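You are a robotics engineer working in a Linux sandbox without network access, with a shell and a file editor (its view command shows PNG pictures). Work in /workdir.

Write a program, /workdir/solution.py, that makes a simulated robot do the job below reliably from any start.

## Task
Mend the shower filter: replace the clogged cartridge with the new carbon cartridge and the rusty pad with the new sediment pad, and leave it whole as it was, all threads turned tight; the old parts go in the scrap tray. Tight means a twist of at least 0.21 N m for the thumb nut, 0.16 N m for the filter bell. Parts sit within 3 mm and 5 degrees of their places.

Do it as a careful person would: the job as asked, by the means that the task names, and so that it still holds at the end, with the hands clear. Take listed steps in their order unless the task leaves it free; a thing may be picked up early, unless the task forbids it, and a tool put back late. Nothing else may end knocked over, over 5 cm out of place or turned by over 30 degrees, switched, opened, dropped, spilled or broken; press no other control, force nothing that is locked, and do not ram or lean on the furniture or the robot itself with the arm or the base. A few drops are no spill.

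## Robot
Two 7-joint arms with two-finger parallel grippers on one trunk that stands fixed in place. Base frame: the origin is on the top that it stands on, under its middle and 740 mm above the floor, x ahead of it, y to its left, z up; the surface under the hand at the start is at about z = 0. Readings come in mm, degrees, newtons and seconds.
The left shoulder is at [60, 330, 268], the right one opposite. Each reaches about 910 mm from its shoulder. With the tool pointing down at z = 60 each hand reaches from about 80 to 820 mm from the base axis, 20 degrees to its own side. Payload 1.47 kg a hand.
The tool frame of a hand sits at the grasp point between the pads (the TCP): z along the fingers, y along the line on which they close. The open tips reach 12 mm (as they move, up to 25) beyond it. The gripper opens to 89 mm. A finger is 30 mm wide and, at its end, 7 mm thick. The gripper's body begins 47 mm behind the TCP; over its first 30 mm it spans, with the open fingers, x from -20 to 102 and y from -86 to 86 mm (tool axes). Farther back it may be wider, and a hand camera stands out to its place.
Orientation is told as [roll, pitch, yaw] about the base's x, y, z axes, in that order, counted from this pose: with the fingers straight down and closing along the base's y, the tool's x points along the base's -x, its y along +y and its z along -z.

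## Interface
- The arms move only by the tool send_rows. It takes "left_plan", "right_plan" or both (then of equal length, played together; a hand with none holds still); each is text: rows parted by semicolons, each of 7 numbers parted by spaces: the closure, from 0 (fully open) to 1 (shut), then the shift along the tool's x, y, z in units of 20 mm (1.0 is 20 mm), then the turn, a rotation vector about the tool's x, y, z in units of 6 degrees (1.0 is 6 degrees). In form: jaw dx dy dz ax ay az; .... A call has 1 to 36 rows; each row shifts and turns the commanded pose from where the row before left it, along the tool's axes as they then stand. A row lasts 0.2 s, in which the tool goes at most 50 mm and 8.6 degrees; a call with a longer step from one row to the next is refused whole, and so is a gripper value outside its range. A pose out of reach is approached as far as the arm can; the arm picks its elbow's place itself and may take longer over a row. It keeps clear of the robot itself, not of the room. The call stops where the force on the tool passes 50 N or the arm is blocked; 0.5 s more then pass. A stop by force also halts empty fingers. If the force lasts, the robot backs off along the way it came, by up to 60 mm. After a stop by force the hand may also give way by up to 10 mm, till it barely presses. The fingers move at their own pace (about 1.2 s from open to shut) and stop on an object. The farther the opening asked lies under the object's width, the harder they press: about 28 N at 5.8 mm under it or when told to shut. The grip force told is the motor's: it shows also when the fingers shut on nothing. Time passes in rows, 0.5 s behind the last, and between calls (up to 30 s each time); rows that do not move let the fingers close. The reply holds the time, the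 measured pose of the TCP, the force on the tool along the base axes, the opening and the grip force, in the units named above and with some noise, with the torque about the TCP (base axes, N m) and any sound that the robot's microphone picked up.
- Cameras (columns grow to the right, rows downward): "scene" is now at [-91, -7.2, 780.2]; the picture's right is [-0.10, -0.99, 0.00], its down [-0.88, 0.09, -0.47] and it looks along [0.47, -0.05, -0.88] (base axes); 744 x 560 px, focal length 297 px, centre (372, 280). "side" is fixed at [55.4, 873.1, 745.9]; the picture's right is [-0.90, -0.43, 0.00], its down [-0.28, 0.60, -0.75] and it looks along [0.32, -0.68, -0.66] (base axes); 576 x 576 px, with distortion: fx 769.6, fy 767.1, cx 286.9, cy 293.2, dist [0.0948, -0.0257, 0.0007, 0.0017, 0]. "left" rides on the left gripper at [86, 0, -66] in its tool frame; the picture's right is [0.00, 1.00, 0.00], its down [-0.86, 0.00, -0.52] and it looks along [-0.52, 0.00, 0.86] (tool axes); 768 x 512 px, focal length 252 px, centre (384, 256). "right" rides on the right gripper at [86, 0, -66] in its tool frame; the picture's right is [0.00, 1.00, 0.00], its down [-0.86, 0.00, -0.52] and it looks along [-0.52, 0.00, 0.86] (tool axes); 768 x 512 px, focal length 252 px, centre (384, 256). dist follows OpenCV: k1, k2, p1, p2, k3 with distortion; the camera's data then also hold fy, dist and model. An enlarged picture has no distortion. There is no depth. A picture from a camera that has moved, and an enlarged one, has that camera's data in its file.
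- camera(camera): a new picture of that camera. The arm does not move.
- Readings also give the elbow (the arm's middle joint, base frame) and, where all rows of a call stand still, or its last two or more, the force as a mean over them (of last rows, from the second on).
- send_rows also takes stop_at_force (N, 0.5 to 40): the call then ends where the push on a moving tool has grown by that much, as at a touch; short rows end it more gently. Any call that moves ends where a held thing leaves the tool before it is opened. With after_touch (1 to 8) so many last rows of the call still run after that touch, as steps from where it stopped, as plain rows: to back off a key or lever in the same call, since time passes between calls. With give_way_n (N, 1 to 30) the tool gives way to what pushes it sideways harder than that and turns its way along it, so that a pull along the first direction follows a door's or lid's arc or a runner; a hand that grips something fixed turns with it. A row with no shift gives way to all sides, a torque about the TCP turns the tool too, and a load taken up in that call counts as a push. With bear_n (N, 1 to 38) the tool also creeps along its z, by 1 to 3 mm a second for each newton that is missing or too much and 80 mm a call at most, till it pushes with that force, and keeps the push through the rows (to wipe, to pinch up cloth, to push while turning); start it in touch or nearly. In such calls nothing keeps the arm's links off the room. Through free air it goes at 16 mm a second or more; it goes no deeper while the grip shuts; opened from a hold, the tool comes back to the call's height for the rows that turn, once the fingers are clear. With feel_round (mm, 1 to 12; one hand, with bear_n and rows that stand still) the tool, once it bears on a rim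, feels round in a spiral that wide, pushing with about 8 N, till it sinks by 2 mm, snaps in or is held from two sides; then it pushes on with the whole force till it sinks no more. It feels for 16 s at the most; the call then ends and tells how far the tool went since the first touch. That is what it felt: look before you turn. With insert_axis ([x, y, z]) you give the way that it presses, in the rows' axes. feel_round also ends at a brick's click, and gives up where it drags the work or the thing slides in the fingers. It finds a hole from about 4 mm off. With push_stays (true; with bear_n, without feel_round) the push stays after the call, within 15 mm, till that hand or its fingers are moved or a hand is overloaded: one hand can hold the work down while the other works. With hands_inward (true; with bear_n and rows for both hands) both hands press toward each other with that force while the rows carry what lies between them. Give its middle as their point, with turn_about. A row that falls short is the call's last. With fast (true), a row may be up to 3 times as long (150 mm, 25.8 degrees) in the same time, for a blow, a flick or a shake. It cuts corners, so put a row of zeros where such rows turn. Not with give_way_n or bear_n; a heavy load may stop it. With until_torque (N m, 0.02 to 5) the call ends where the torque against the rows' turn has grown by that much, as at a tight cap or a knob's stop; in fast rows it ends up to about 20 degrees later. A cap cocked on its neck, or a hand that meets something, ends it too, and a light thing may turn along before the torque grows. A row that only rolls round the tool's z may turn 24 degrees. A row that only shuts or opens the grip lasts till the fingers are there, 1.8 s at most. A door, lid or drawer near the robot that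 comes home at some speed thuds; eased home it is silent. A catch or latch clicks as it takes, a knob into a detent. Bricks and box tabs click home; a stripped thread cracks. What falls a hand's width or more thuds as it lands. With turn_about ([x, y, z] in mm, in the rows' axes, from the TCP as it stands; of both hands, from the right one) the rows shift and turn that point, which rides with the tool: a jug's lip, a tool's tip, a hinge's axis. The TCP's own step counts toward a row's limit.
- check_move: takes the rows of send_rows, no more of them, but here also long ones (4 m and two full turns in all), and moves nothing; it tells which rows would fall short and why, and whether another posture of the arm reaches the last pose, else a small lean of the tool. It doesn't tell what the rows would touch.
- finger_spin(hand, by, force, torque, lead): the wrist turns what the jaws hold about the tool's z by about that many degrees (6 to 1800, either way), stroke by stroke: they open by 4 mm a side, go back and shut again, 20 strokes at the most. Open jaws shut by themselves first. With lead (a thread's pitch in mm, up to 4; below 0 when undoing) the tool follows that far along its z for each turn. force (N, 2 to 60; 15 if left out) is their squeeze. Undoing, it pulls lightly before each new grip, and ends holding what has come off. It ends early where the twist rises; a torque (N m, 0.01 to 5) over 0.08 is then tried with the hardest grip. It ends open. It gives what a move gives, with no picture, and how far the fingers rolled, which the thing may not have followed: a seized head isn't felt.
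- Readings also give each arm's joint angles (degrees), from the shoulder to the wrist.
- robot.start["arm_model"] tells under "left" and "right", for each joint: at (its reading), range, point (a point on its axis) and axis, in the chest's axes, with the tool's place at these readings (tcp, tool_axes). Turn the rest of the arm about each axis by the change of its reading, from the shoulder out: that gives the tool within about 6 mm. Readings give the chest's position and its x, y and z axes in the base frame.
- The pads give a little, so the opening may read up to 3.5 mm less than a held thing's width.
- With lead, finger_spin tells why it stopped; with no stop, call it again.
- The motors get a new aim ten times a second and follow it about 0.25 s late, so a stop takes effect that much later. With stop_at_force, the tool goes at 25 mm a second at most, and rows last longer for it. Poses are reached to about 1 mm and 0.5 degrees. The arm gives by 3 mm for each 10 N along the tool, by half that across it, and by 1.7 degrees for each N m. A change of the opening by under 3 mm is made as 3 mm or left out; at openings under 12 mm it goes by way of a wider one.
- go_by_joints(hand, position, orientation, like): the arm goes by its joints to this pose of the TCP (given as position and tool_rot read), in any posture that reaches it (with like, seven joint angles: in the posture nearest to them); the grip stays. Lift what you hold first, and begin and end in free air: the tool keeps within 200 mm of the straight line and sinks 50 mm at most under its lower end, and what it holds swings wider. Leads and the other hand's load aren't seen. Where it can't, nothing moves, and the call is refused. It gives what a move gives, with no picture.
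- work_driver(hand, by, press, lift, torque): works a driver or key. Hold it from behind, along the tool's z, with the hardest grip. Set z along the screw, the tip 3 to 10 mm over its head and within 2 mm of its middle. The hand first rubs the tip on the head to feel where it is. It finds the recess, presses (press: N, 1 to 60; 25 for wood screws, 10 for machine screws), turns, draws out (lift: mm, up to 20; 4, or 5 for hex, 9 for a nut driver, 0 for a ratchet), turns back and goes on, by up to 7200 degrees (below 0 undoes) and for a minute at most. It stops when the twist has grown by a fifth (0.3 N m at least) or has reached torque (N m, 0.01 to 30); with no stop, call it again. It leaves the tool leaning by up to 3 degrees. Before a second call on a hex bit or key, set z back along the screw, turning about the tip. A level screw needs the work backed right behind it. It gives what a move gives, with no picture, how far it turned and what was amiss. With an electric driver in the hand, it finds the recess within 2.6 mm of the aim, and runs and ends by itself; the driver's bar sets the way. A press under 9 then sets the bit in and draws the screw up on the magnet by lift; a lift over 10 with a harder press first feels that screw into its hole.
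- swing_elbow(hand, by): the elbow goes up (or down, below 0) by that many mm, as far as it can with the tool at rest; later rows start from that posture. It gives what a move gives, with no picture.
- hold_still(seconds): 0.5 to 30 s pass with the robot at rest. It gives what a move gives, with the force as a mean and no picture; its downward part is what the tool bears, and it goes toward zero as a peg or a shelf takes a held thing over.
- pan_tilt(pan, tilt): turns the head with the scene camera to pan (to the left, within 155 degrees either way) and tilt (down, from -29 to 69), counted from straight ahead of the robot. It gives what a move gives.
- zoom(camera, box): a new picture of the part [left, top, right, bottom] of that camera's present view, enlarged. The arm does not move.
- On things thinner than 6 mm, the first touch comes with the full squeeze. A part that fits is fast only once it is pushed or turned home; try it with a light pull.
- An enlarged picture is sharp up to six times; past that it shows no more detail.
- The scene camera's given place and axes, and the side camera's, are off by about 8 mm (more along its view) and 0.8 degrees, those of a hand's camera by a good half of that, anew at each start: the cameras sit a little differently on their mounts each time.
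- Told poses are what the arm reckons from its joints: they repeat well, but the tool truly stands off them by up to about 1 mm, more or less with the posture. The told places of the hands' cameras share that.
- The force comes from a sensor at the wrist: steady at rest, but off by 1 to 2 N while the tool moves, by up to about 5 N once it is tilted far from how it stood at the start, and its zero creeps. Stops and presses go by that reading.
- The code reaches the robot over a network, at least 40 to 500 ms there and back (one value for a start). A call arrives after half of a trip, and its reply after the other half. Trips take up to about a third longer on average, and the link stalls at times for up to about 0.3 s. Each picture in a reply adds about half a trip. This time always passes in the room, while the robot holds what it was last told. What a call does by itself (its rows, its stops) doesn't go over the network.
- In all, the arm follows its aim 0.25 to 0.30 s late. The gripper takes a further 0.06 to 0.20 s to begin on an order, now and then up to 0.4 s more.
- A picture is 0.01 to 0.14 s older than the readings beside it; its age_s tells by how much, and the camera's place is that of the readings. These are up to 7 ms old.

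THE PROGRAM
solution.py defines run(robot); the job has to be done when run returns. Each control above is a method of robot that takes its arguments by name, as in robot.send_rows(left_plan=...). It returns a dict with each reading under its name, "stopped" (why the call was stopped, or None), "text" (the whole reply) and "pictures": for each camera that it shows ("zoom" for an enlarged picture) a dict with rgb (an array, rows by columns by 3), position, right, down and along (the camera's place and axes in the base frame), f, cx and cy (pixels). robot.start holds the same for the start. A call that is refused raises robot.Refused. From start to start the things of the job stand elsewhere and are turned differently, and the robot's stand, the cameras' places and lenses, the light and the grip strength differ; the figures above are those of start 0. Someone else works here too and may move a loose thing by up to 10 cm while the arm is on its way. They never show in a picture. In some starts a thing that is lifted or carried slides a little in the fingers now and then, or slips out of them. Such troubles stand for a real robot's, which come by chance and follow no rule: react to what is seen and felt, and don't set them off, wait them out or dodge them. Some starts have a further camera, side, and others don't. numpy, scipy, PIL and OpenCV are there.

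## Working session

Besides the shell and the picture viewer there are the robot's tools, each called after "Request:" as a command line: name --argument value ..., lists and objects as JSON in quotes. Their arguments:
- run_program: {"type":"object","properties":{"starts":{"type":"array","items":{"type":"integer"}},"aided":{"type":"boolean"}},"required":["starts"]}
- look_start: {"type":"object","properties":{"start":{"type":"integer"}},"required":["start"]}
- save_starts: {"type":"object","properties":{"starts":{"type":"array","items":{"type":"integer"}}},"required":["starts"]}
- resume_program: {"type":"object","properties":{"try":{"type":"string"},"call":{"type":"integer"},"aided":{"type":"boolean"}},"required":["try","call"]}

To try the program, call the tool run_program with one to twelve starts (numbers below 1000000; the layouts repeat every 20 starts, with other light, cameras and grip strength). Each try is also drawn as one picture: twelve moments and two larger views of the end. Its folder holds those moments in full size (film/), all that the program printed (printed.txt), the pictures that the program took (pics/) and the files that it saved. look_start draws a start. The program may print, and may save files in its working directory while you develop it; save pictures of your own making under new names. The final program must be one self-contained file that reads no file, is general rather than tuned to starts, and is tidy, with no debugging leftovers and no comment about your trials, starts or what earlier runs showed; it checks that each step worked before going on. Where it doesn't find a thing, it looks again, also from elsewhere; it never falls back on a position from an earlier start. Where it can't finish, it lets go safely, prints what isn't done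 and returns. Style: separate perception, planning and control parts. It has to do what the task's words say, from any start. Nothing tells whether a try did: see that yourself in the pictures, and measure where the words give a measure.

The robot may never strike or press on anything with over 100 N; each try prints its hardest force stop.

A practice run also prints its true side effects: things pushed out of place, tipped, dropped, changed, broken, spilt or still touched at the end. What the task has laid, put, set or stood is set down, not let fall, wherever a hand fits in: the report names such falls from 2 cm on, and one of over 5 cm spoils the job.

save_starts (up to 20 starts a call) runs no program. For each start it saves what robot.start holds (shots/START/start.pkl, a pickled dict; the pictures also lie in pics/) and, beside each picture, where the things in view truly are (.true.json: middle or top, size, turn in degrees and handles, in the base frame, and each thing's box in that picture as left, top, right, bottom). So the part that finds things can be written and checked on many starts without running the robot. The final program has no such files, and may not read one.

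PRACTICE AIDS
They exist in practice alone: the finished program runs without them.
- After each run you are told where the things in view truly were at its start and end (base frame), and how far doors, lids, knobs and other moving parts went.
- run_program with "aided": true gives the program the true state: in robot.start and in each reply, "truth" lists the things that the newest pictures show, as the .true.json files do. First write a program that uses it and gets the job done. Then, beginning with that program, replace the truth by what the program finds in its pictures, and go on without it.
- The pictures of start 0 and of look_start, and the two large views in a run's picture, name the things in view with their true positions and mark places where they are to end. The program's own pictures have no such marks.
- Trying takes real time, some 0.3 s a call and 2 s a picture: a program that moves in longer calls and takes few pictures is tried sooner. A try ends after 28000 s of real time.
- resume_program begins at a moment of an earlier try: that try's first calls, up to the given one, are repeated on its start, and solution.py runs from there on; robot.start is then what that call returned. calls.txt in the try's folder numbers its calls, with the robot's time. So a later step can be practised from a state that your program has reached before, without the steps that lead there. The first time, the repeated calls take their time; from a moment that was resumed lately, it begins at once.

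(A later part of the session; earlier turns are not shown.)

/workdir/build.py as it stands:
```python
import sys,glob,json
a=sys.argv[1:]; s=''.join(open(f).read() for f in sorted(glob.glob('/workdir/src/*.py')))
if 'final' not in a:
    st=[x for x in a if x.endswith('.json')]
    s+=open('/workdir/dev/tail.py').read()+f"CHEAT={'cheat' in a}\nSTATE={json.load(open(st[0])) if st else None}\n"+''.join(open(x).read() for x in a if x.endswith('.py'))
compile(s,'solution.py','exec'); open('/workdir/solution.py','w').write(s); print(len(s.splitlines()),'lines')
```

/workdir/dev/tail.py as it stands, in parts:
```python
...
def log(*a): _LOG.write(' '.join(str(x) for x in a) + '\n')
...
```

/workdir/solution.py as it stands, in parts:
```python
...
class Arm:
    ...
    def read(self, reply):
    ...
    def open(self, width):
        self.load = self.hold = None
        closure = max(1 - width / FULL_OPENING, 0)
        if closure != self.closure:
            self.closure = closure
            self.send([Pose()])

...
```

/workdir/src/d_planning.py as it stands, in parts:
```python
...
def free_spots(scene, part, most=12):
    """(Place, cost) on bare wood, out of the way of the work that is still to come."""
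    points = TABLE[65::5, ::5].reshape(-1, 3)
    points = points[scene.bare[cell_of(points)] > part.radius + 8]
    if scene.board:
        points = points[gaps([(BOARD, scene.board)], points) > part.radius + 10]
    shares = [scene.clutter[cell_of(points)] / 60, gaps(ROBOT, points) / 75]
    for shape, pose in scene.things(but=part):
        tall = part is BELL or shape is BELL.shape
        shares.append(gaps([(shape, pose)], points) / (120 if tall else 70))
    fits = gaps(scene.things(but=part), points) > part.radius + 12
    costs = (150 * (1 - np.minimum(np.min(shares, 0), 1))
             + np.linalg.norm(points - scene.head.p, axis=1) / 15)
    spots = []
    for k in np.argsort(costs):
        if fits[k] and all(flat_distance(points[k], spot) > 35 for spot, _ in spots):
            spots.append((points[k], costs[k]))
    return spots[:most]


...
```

View /workdir/v/a.png

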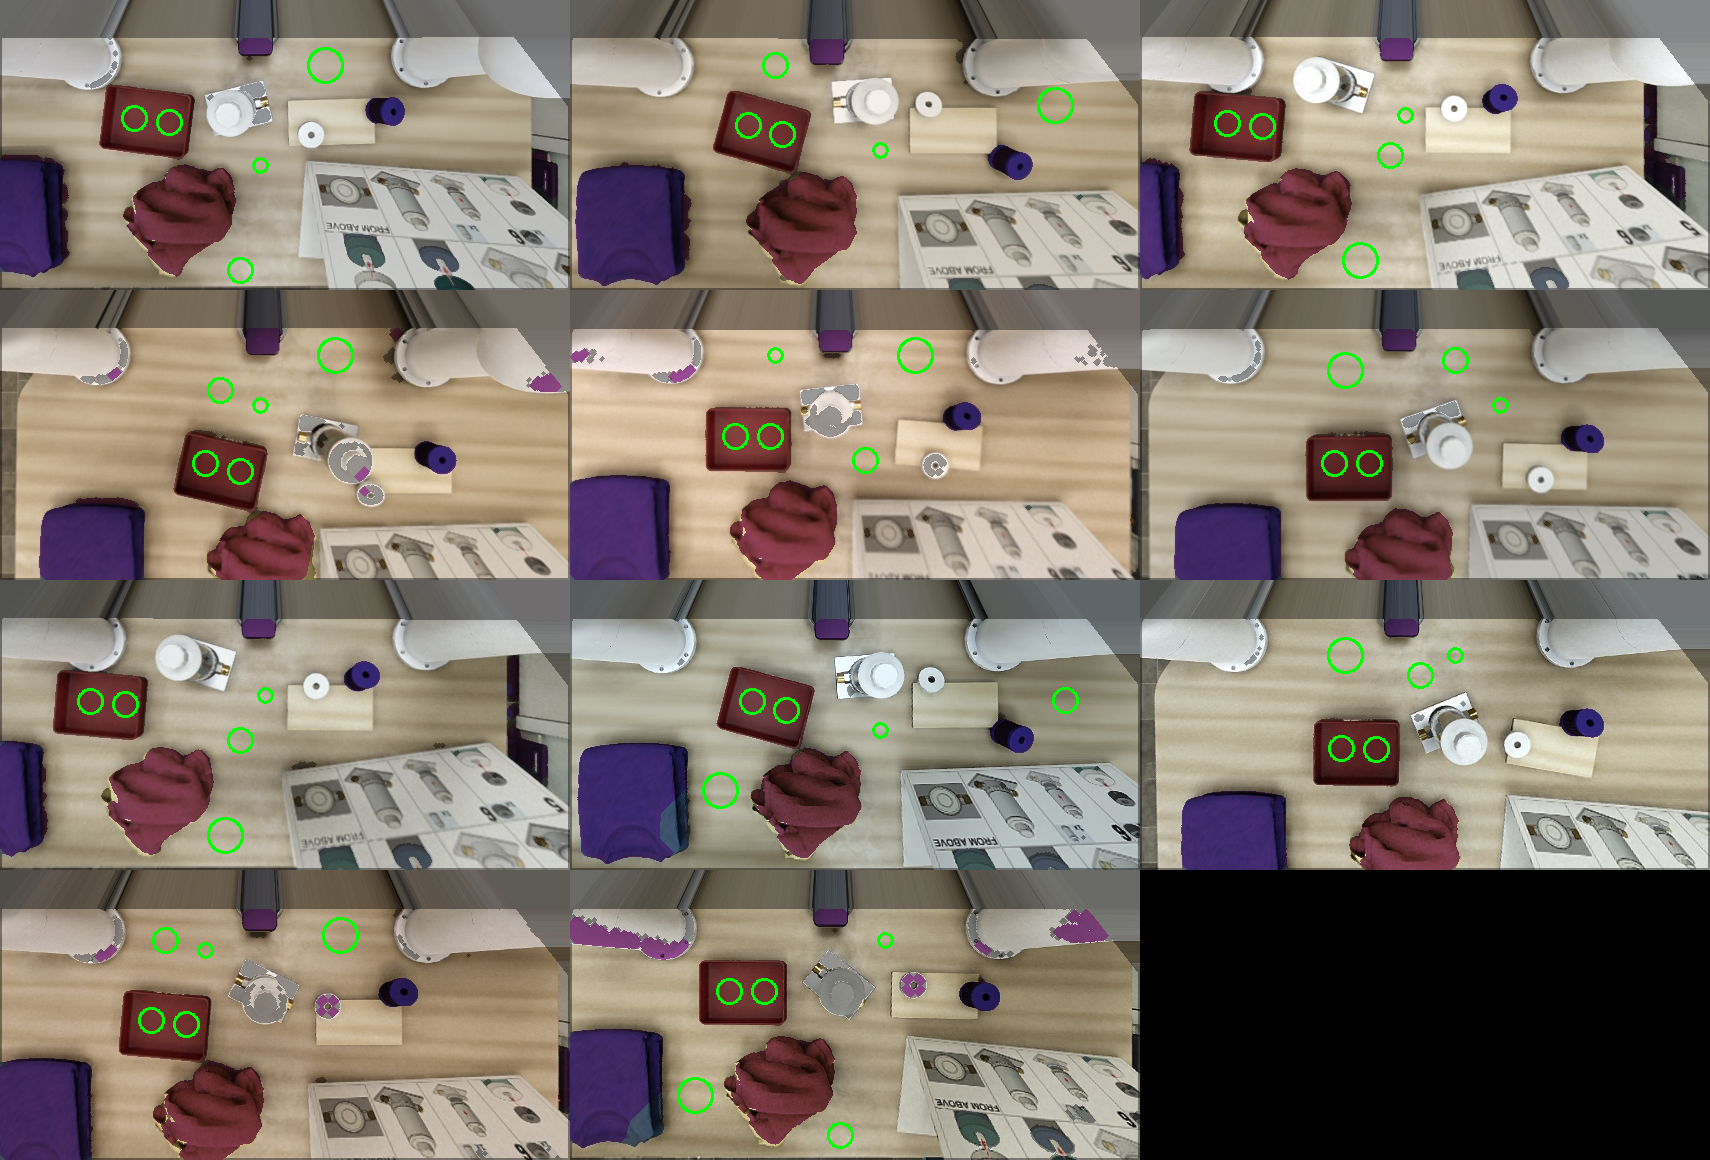

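```bash
cd /workdir; python - <<'E'
s=open('src/d_planning.py').read()
s=s.replace('''             + np.linalg.norm(points - scene.head.p, axis=1) / 15)''','''             + np.linalg.norm(points - scene.head.p, axis=1) / 15
             + np.maximum(points[:, 0] - 400, 0) / 4)''')
open('src/d_planning.py','w').write(s)
E
python build.py cheat
```

```text
1595 lines
```

Request:
run_program --starts '[100,101,102,103,104,107]' --aided true

```text
start 100: the program ran to its end; ended at 572 s after 435 calls; force stops 0; side effects: none; picture: runs/013_start100/film.png
truly, at the start (base frame, mm): filter head middle [205.0, 23.0, 64.0], turned -45.0 degrees; new carbon cartridge middle [231.0, 245.0, 27.0], turned -54.0 degrees; mineral ring middle [205.0, 23.0, 96.0], turned -45.0 degrees; new sediment pad middle [322.0, 256.0, 14.0], turned 78.0 degrees; thumb nut middle [205.0, 23.0, 123.0], turned -45.0 degrees; filter bell middle [205.0, 23.0, 102.0], turned -45.0 degrees; clogged cartridge middle [205.0, 23.0, 67.0], turned -45.0 degrees; rusty pad middle [205.0, 23.0, 110.0], turned -45.0 degrees; scrap top [285.0, -145.0, 4.0], turned -90.0 degrees; spares board middle [294.0, 211.0, 4.0], turned -77.0 degrees; yellow t-shirt middle [470.0, -46.0, 28.0], its own corners (two of the hem, then the upper outer ends) [[407.0, -28.0, 2.0], [436.0, -115.0, 2.0], [466.0, -142.0, 1.0], [426.0, 36.0, 1.0]], the middle of its top edge [570.0, -67.0, 2.0], 20% lying open; scrap tray middle [285.0, -145.0, 15.0], turned -90.0 degrees; shower filter leaflet middle [509.0, 392.0, 133.0], turned -93.0 degrees; folded blue t-shirt middle [467.0, -375.0, 31.0], turned -89.0 degrees; folded blue t-shirt middle [477.0, -371.0, 10.0], turned -91.0 degrees
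truly, at the end (base frame, mm): filter head middle [204.0, 25.0, 64.0], turned -41.0 degrees; new carbon cartridge middle [231.0, 245.0, 27.0], turned -54.0 degrees; mineral ring middle [101.0, 119.0, 8.0], turned -39.0 degrees; new sediment pad middle [322.0, 256.0, 14.0], turned 78.0 degrees; thumb nut middle [301.0, 89.0, 7.0], turned 163.0 degrees; filter bell middle [102.0, -111.0, 66.0], turned 93.0 degrees; clogged cartridge middle [210.0, 160.0, 21.0], turned -51.0 degrees; rusty pad middle [281.0, -108.0, 10.0], turned -83.0 degrees; scrap top [285.0, -145.0, 4.0], turned -90.0 degrees; spares board middle [294.0, 211.0, 4.0], turned -77.0 degrees
Trouble: the tray is not where it was.
Trouble: the tray is not where it was.
Trouble: the tray is not where it was.
Trouble: the tray is not where it was.
Trouble: the tray is not where it was.
Trouble: the tray is not where it was.
Trouble: the tray is not where it was.
Trouble: the tray is not where it was.
Giving up: the tray is not where it was.
Not done: the clogged cartridge is to go in the scrap tray.
Not done: the new carbon cartridge is to go on the filter.
Not done: the mineral ring is to go on the filter.
Not done: the new sediment pad is to go on the filter.
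Not done: the thumb nut is to go on the filter.
Not done: the filter bell is to go on the filter.

start 101: the program ran to its end; ended at 895 s after 562 calls; force stops 0; side effects: none; picture: runs/013_start101/film.png
truly, at the start (base frame, mm): filter head middle [191.0, 174.0, 64.0], turned -110.0 degrees; new carbon cartridge middle [238.0, 472.0, 29.0], turned 54.0 degrees; mineral ring middle [191.0, 174.0, 96.0], turned -110.0 degrees; new sediment pad middle [259.0, 381.0, 14.0], turned 51.0 degrees; thumb nut middle [191.0, 174.0, 123.0], turned -110.0 degrees; filter bell middle [191.0, 174.0, 102.0], turned -110.0 degrees; clogged cartridge middle [191.0, 174.0, 67.0], turned -110.0 degrees; rusty pad middle [191.0, 174.0, 110.0], turned -110.0 degrees; scrap top [276.0, 1.0, 4.0], turned -92.0 degrees; yellow t-shirt middle [470.0, 104.0, 28.0], its own corners (two of the hem, then the upper outer ends) [[407.0, 122.0, 2.0], [436.0, 35.0, 2.0], [466.0, 8.0, 1.0], [426.0, 186.0, 1.0]], the middle of its top edge [570.0, 83.0, 2.0], 20% lying open; shower filter leaflet middle [491.0, 556.0, 133.0], turned -93.0 degrees; iron heat dial middle [820.0, 75.0, 218.0], turned to 0.0 degrees (shut 0.0, open 270.0); folded blue t-shirt middle [467.0, -225.0, 31.0], turned -89.0 degrees; iron middle [820.0, 60.0, 215.0], turned 90.0 degrees; folded blue t-shirt middle [477.0, -221.0, 10.0], turned -91.0 degrees; scrap tray middle [276.0, 1.0, 15.0], turned -92.0 degrees
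truly, at the end (base frame, mm): filter head middle [193.0, 175.0, 64.0], turned -114.0 degrees; new carbon cartridge middle [193.0, 175.0, 67.0], turned -40.0 degrees; mineral ring middle [193.0, 175.0, 96.0], turned -112.0 degrees; new sediment pad middle [193.0, 176.0, 110.0], turned -22.0 degrees; thumb nut middle [193.0, 175.0, 123.0], turned 45.0 degrees; filter bell middle [193.0, 175.0, 102.0], turned -137.0 degrees; clogged cartridge middle [275.0, 36.0, 25.0], turned -123.0 degrees; rusty pad middle [271.0, -34.0, 10.0], turned -124.0 degrees; scrap top [276.0, 1.0, 4.0], turned -92.0 degrees; scrap tray middle [276.0, 1.0, 15.0], turned -92.0 degrees
truly, parts that move: iron heat dial turns from 0 (shut) to 270 (open) degrees: 0 at the start, 0 to 0 on the way, 0 at the end
The filter is mended and the old parts are in the scrap tray.

start 102: the program ran to its end; ended at 937 s after 552 calls; force stops 0; side effects: none; picture: runs/013_start102/film.png
truly, at the start (base frame, mm): filter head middle [171.0, -7.0, 64.0], turned -84.0 degrees; new carbon cartridge middle [188.0, 243.0, 26.0], turned -21.0 degrees; mineral ring middle [171.0, -7.0, 96.0], turned -84.0 degrees; new sediment pad middle [283.0, 197.0, 14.0], turned 128.0 degrees; thumb nut middle [171.0, -7.0, 123.0], turned -84.0 degrees; filter bell middle [171.0, -7.0, 102.0], turned -84.0 degrees; clogged cartridge middle [171.0, -7.0, 67.0], turned -84.0 degrees; rusty pad middle [171.0, -7.0, 110.0], turned -84.0 degrees; scrap top [232.0, -168.0, 4.0], turned -90.0 degrees; shower filter leaflet middle [455.0, 247.0, 133.0], turned -90.0 degrees; folded blue t-shirt middle [417.0, -425.0, 31.0], turned -89.0 degrees; yellow t-shirt middle [420.0, -96.0,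 28.0], its own corners (two of the hem, then the upper outer ends) [[357.0, -78.0, 2.0], [386.0, -165.0, 2.0], [416.0, -192.0, 1.0], [376.0, -14.0, 1.0]], the middle of its top edge [520.0, -117.0, 2.0], 20% lying open; folded blue t-shirt middle [427.0, -420.0, 10.0], turned -91.0 degrees; scrap tray middle [232.0, -168.0, 15.0], turned -90.0 degrees; spares board middle [245.0, 209.0, 4.0], turned -94.0 degrees; iron heat dial middle [770.0, -125.0, 218.0], turned to 0.0 degrees (shut 0.0, open 270.0)
truly, at the end (base frame, mm): filter head middle [171.0, -6.0, 64.0], turned -93.0 degrees; new carbon cartridge middle [172.0, -5.0, 67.0], turned -71.0 degrees; mineral ring middle [172.0, -5.0, 96.0], turned -92.0 degrees; new sediment pad middle [172.0, -6.0, 110.0], turned 79.0 degrees; thumb nut middle [171.0, -6.0, 123.0], turned 172.0 degrees; filter bell middle [171.0, -6.0, 102.0], turned 180.0 degrees; clogged cartridge middle [231.0, -132.0, 25.0], turned -107.0 degrees; rusty pad middle [231.0, -202.0, 10.0], turned -124.0 degrees; scrap top [232.0, -168.0, 4.0], turned -90.0 degrees; scrap tray middle [232.0, -168.0, 15.0], turned -90.0 degrees; yellow t-shirt middle [420.0, -96.0, 28.0], its own corners (two of the hem, then the upper outer ends) [[357.0, -78.0, 2.0], [386.0, -165.0, 2.0], [416.0, -192.0, 1.0], [376.0, -14.0, 1.0]], the middle of its top edge [520.0, -117.0, 2.0], 20% lying open; spares board middle [245.0, 209.0, 4.0], turned -94.0 degrees
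truly, parts that move: iron heat dial turns from 0 (shut) to 270 (open) degrees: 0 at the start, 0 to 0 on the way, 0 at the end; pink mailer right inner wall turns from 90 (shut) to 0 (open) degrees: 0 at the start, 0 to 0 on the way, 0 at the end; pink mailer right wall top turns from 90 (shut) to 0 (open) degrees: 0 at the start, 0 to 0 on the way, 0 at the end; pink mailer right outer wall turns from 90 (shut) to 0 (open) degrees: -0 at the start, -0 to -0 on the way, -0 at the end; pink mailer right front ear turns from 90 (shut) to 0 (open) degrees: -0 at the start, -0 to -0 on the way, -0 at the end
The filter is mended and the old parts are in the scrap tray.

start 103: the program ran to its end; ended at 865 s after 564 calls; force stops 0; side effects: none; picture: runs/013_start103/film.png
truly, at the start (base frame, mm): filter head middle [214.0, 71.0, 64.0], turned -71.0 degrees; new carbon cartridge middle [230.0, 350.0, 26.0], turned -110.0 degrees; mineral ring middle [214.0, 71.0, 96.0], turned -71.0 degrees; new sediment pad middle [311.0, 276.0, 14.0], turned -57.0 degrees; thumb nut middle [214.0, 71.0, 123.0], turned -71.0 degrees; filter bell middle [214.0, 71.0, 102.0], turned -71.0 degrees; clogged cartridge middle [214.0, 71.0, 67.0], turned -71.0 degrees; rusty pad middle [214.0, 71.0, 110.0], turned -71.0 degrees; scrap top [285.0, -95.0, 4.0], turned -90.0 degrees; shower filter leaflet middle [467.0, 351.0, 133.0], turned -91.0 degrees; spares board middle [290.0, 291.0, 4.0], turned -92.0 degrees; yellow t-shirt middle [470.0, 4.0, 28.0], its own corners (two of the hem, then the upper outer ends) [[407.0, 22.0, 2.0], [436.0, -65.0, 2.0], [466.0, -92.0, 1.0], [426.0, 86.0, 1.0]], the middle of its top edge [570.0, -17.0, 2.0],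 20% lying open; scrap tray middle [285.0, -95.0, 15.0], turned -90.0 degrees; folded blue t-shirt middle [467.0, -325.0, 31.0], turned -89.0 degrees; folded blue t-shirt middle [477.0, -320.0, 10.0], turned -91.0 degrees
truly, at the end (base frame, mm): filter head middle [211.0, 72.0, 64.0], turned -82.0 degrees; new carbon cartridge middle [210.0, 72.0, 67.0], turned 175.0 degrees; mineral ring middle [210.0, 71.0, 96.0], turned -66.0 degrees; new sediment pad middle [210.0, 72.0, 110.0], turned -91.0 degrees; thumb nut middle [211.0, 72.0, 123.0], turned -172.0 degrees; filter bell middle [211.0, 72.0, 102.0], turned -161.0 degrees; clogged cartridge middle [284.0, -58.0, 25.0], turned -88.0 degrees; rusty pad middle [284.0, -129.0, 10.0], turned -128.0 degrees; scrap top [285.0, -95.0, 4.0], turned -90.0 degrees; scrap tray middle [285.0, -95.0, 15.0], turned -90.0 degrees; yellow t-shirt middle [470.0, 4.0, 28.0], its own corners (two of the hem, then the upper outer ends) [[407.0, 22.0, 2.0], [436.0, -65.0, 2.0], [466.0, -92.0, 1.0], [426.0, 86.0, 1.0]], the middle of its top edge [570.0, -17.0, 2.0], 20% lying open
The filter is mended and the old parts are in the scrap tray.

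start 104: the program ran to its end; ended at 1123 s after 757 calls; force stops 0; side effects: none; picture: runs/013_start104/film.png
truly, at the start (base frame, mm): filter head middle [145.0, -22.0, 64.0], turned -72.0 degrees; new carbon cartridge middle [250.0, 227.0, 26.0], turned -108.0 degrees; mineral ring middle [145.0, -22.0, 96.0], turned -72.0 degrees; new sediment pad middle [174.0, 147.0, 14.0], turned -97.0 degrees; thumb nut middle [145.0, -22.0, 123.0], turned -72.0 degrees; filter bell middle [145.0, -22.0, 102.0], turned -72.0 degrees; clogged cartridge middle [145.0, -22.0, 67.0], turned -72.0 degrees; rusty pad middle [145.0, -22.0, 110.0], turned -72.0 degrees; scrap top [201.0, -207.0, 4.0], turned -92.0 degrees; iron heat dial middle [720.0, -125.0, 218.0], turned to 0.0 degrees (shut 0.0, open 270.0); folded blue t-shirt middle [367.0, -425.0, 31.0], turned -89.0 degrees; iron middle [720.0, -140.0, 215.0], turned 90.0 degrees; folded blue t-shirt middle [377.0, -421.0, 10.0], turned -91.0 degrees; shower filter leaflet middle [405.0, 339.0, 133.0], turned -94.0 degrees; yellow t-shirt middle [370.0, -96.0, 28.0], its own corners (two of the hem, then the upper outer ends) [[307.0, -78.0, 2.0], [336.0, -165.0, 2.0], [366.0, -192.0, 1.0], [326.0, -14.0, 1.0]], the middle of its top edge [470.0, -117.0, 2.0], 20% lying open; creased napkin middle [718.0, -548.0, 140.0], its own corners [[874.0, -708.0, 140.0], [868.0, -405.0, 141.0], [581.0, -399.0, 141.0], [587.0, -702.0, 140.0]], 100% lying open
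truly, at the end (base frame, mm): filter head middle [146.0, -22.0, 64.0], turned -77.0 degrees; new carbon cartridge middle [146.0, -21.0, 67.0], turned -155.0 degrees; mineral ring middle [146.0, -21.0, 96.0], turned -97.0 degrees; new sediment pad middle [146.0, -21.0, 110.0], turned -104.0 degrees; thumb nut middle [146.0, -22.0, 123.0], turned 107.0 degrees; filter bell middle [146.0, -22.0, 102.0], turned -100.0 degrees; clogged cartridge middle [221.0, -226.0, 25.0], turned -149.0 degrees; rusty pad middle [203.0, -171.0, 10.0], turned -89.0 degrees; scrap top [201.0, -207.0, 4.0], turned -92.0 degrees; yellow t-shirt middle [370.0, -96.0, 28.0], its own corners (two of the hem, then the upper outer ends) [[307.0, -78.0, 2.0], [336.0, -165.0, 2.0], [366.0, -192.0, 1.0], [326.0, -14.0, 1.0]], the middle of its top edge [470.0, -117.0, 2.0], 20% lying open; spares board middle [195.0, 185.0, 4.0], turned -86.0 degrees; scrap tray middle [201.0, -207.0, 15.0], turned -92.0 degrees
truly, parts that move: iron heat dial turns from 0 (shut) to 270 (open) degrees: 0 at the start, 0 to 0 on the way, 0 at the end
Trouble: the left arm cannot reach the thumb nut.
Trouble: the filter bell sat askew in the fingers.
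The filter is mended and the old parts are in the scrap tray.

start 107: the program ran to its end; ended at 759 s after 516 calls; force stops 0; side effects: none; picture: runs/013_start107/film.png
truly, at the start (base frame, mm): filter head middle [107.0, -114.0, 64.0], turned -107.0 degrees; new carbon cartridge middle [136.0, 194.0, 26.0], turned 69.0 degrees; mineral ring middle [107.0, -114.0, 96.0], turned -107.0 degrees; new sediment pad middle [154.0, 110.0, 14.0], turned -123.0 degrees; thumb nut middle [107.0, -114.0, 123.0], turned -107.0 degrees; filter bell middle [107.0, -114.0, 102.0], turned -107.0 degrees; clogged cartridge middle [107.0, -114.0, 67.0], turned -107.0 degrees; rusty pad middle [107.0, -114.0, 110.0], turned -107.0 degrees; scrap top [187.0, -307.0, 4.0], turned -95.0 degrees; yellow t-shirt middle [370.0, -196.0, 28.0], its own corners (two of the hem, then the upper outer ends) [[307.0, -178.0, 2.0], [336.0, -265.0, 2.0], [366.0, -292.0, 1.0], [326.0, -114.0, 1.0]], the middle of its top edge [470.0, -217.0, 2.0], 20% lying open; iron heat dial middle [720.0, -225.0, 218.0], turned to 0.0 degrees (shut 0.0, open 270.0); iron middle [720.0, -240.0, 215.0], turned 90.0 degrees; folded blue t-shirt middle [367.0, -525.0, 31.0], turned -89.0 degrees; folded blue t-shirt middle [377.0, -521.0, 10.0], turned -91.0 degrees; shower filter leaflet middle [396.0, 263.0, 133.0], turned -82.0 degrees; scrap tray middle [187.0, -307.0, 15.0], turned -95.0 degrees
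truly, at the end (base frame, mm): filter head middle [106.0, -107.0, 64.0], turned -102.0 degrees; new carbon cartridge middle [136.0, 194.0, 26.0], turned 69.0 degrees; mineral ring middle [210.0, -150.0, 8.0], turned 179.0 degrees; new sediment pad middle [154.0, 110.0, 14.0], turned -123.0 degrees; thumb nut middle [181.0, 10.0, 7.0], turned 73.0 degrees; filter bell middle [440.0, -60.0, 66.0], turned 98.0 degrees; clogged cartridge middle [240.0, -61.0, 21.0], turned -26.0 degrees; rusty pad middle [190.0, -270.0, 10.0], turned -141.0 degrees; scrap top [187.0, -307.0, 4.0], turned -95.0 degrees; yellow t-shirt middle [370.0, -196.0, 28.0], its own corners (two of the hem, then the upper outer ends) [[307.0, -178.0, 2.0], [336.0, -265.0, 2.0], [366.0, -292.0, 1.0], [326.0, -114.0, 1.0]], the middle of its top edge [470.0, -217.0, 2.0], 20% lying open; spares board middle [197.0, 140.0, 4.0], turned -91.0 degrees; scrap tray middle [187.0, -307.0, 15.0], turned -95.0 degrees; folded blue t-shirt middle [367.0, -525.0, 31.0], turned -89.0 degrees; shower filter leaflet middle [396.0, 263.0, 133.0], turned -82.0 degrees
truly, parts that move: iron heat dial turns from 0 (shut) to 270 (open) degrees: 0 at the start, 0 to 0 on the way, 0 at the end
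Trouble: the filter bell sticks.
Trouble: the tray is not where it was.
Trouble: the tray is not where it was.
Trouble: the tray is not where it was.
Trouble: the tray is not where it was.
Trouble: the tray is not where it was.
Trouble: the tray is not where it was.
Trouble: the tray is not where it was.
Giving up: the tray is not where it was.
Not done: the clogged cartridge is to go in the scrap tray.
Not done: the new carbon cartridge is to go on the filter.
Not done: the mineral ring is to go on the filter.
Not done: the new sediment pad is to go on the filter.
Not done: the thumb nut is to go on the filter.
Not done: the filter bell is to go on the filter.
```

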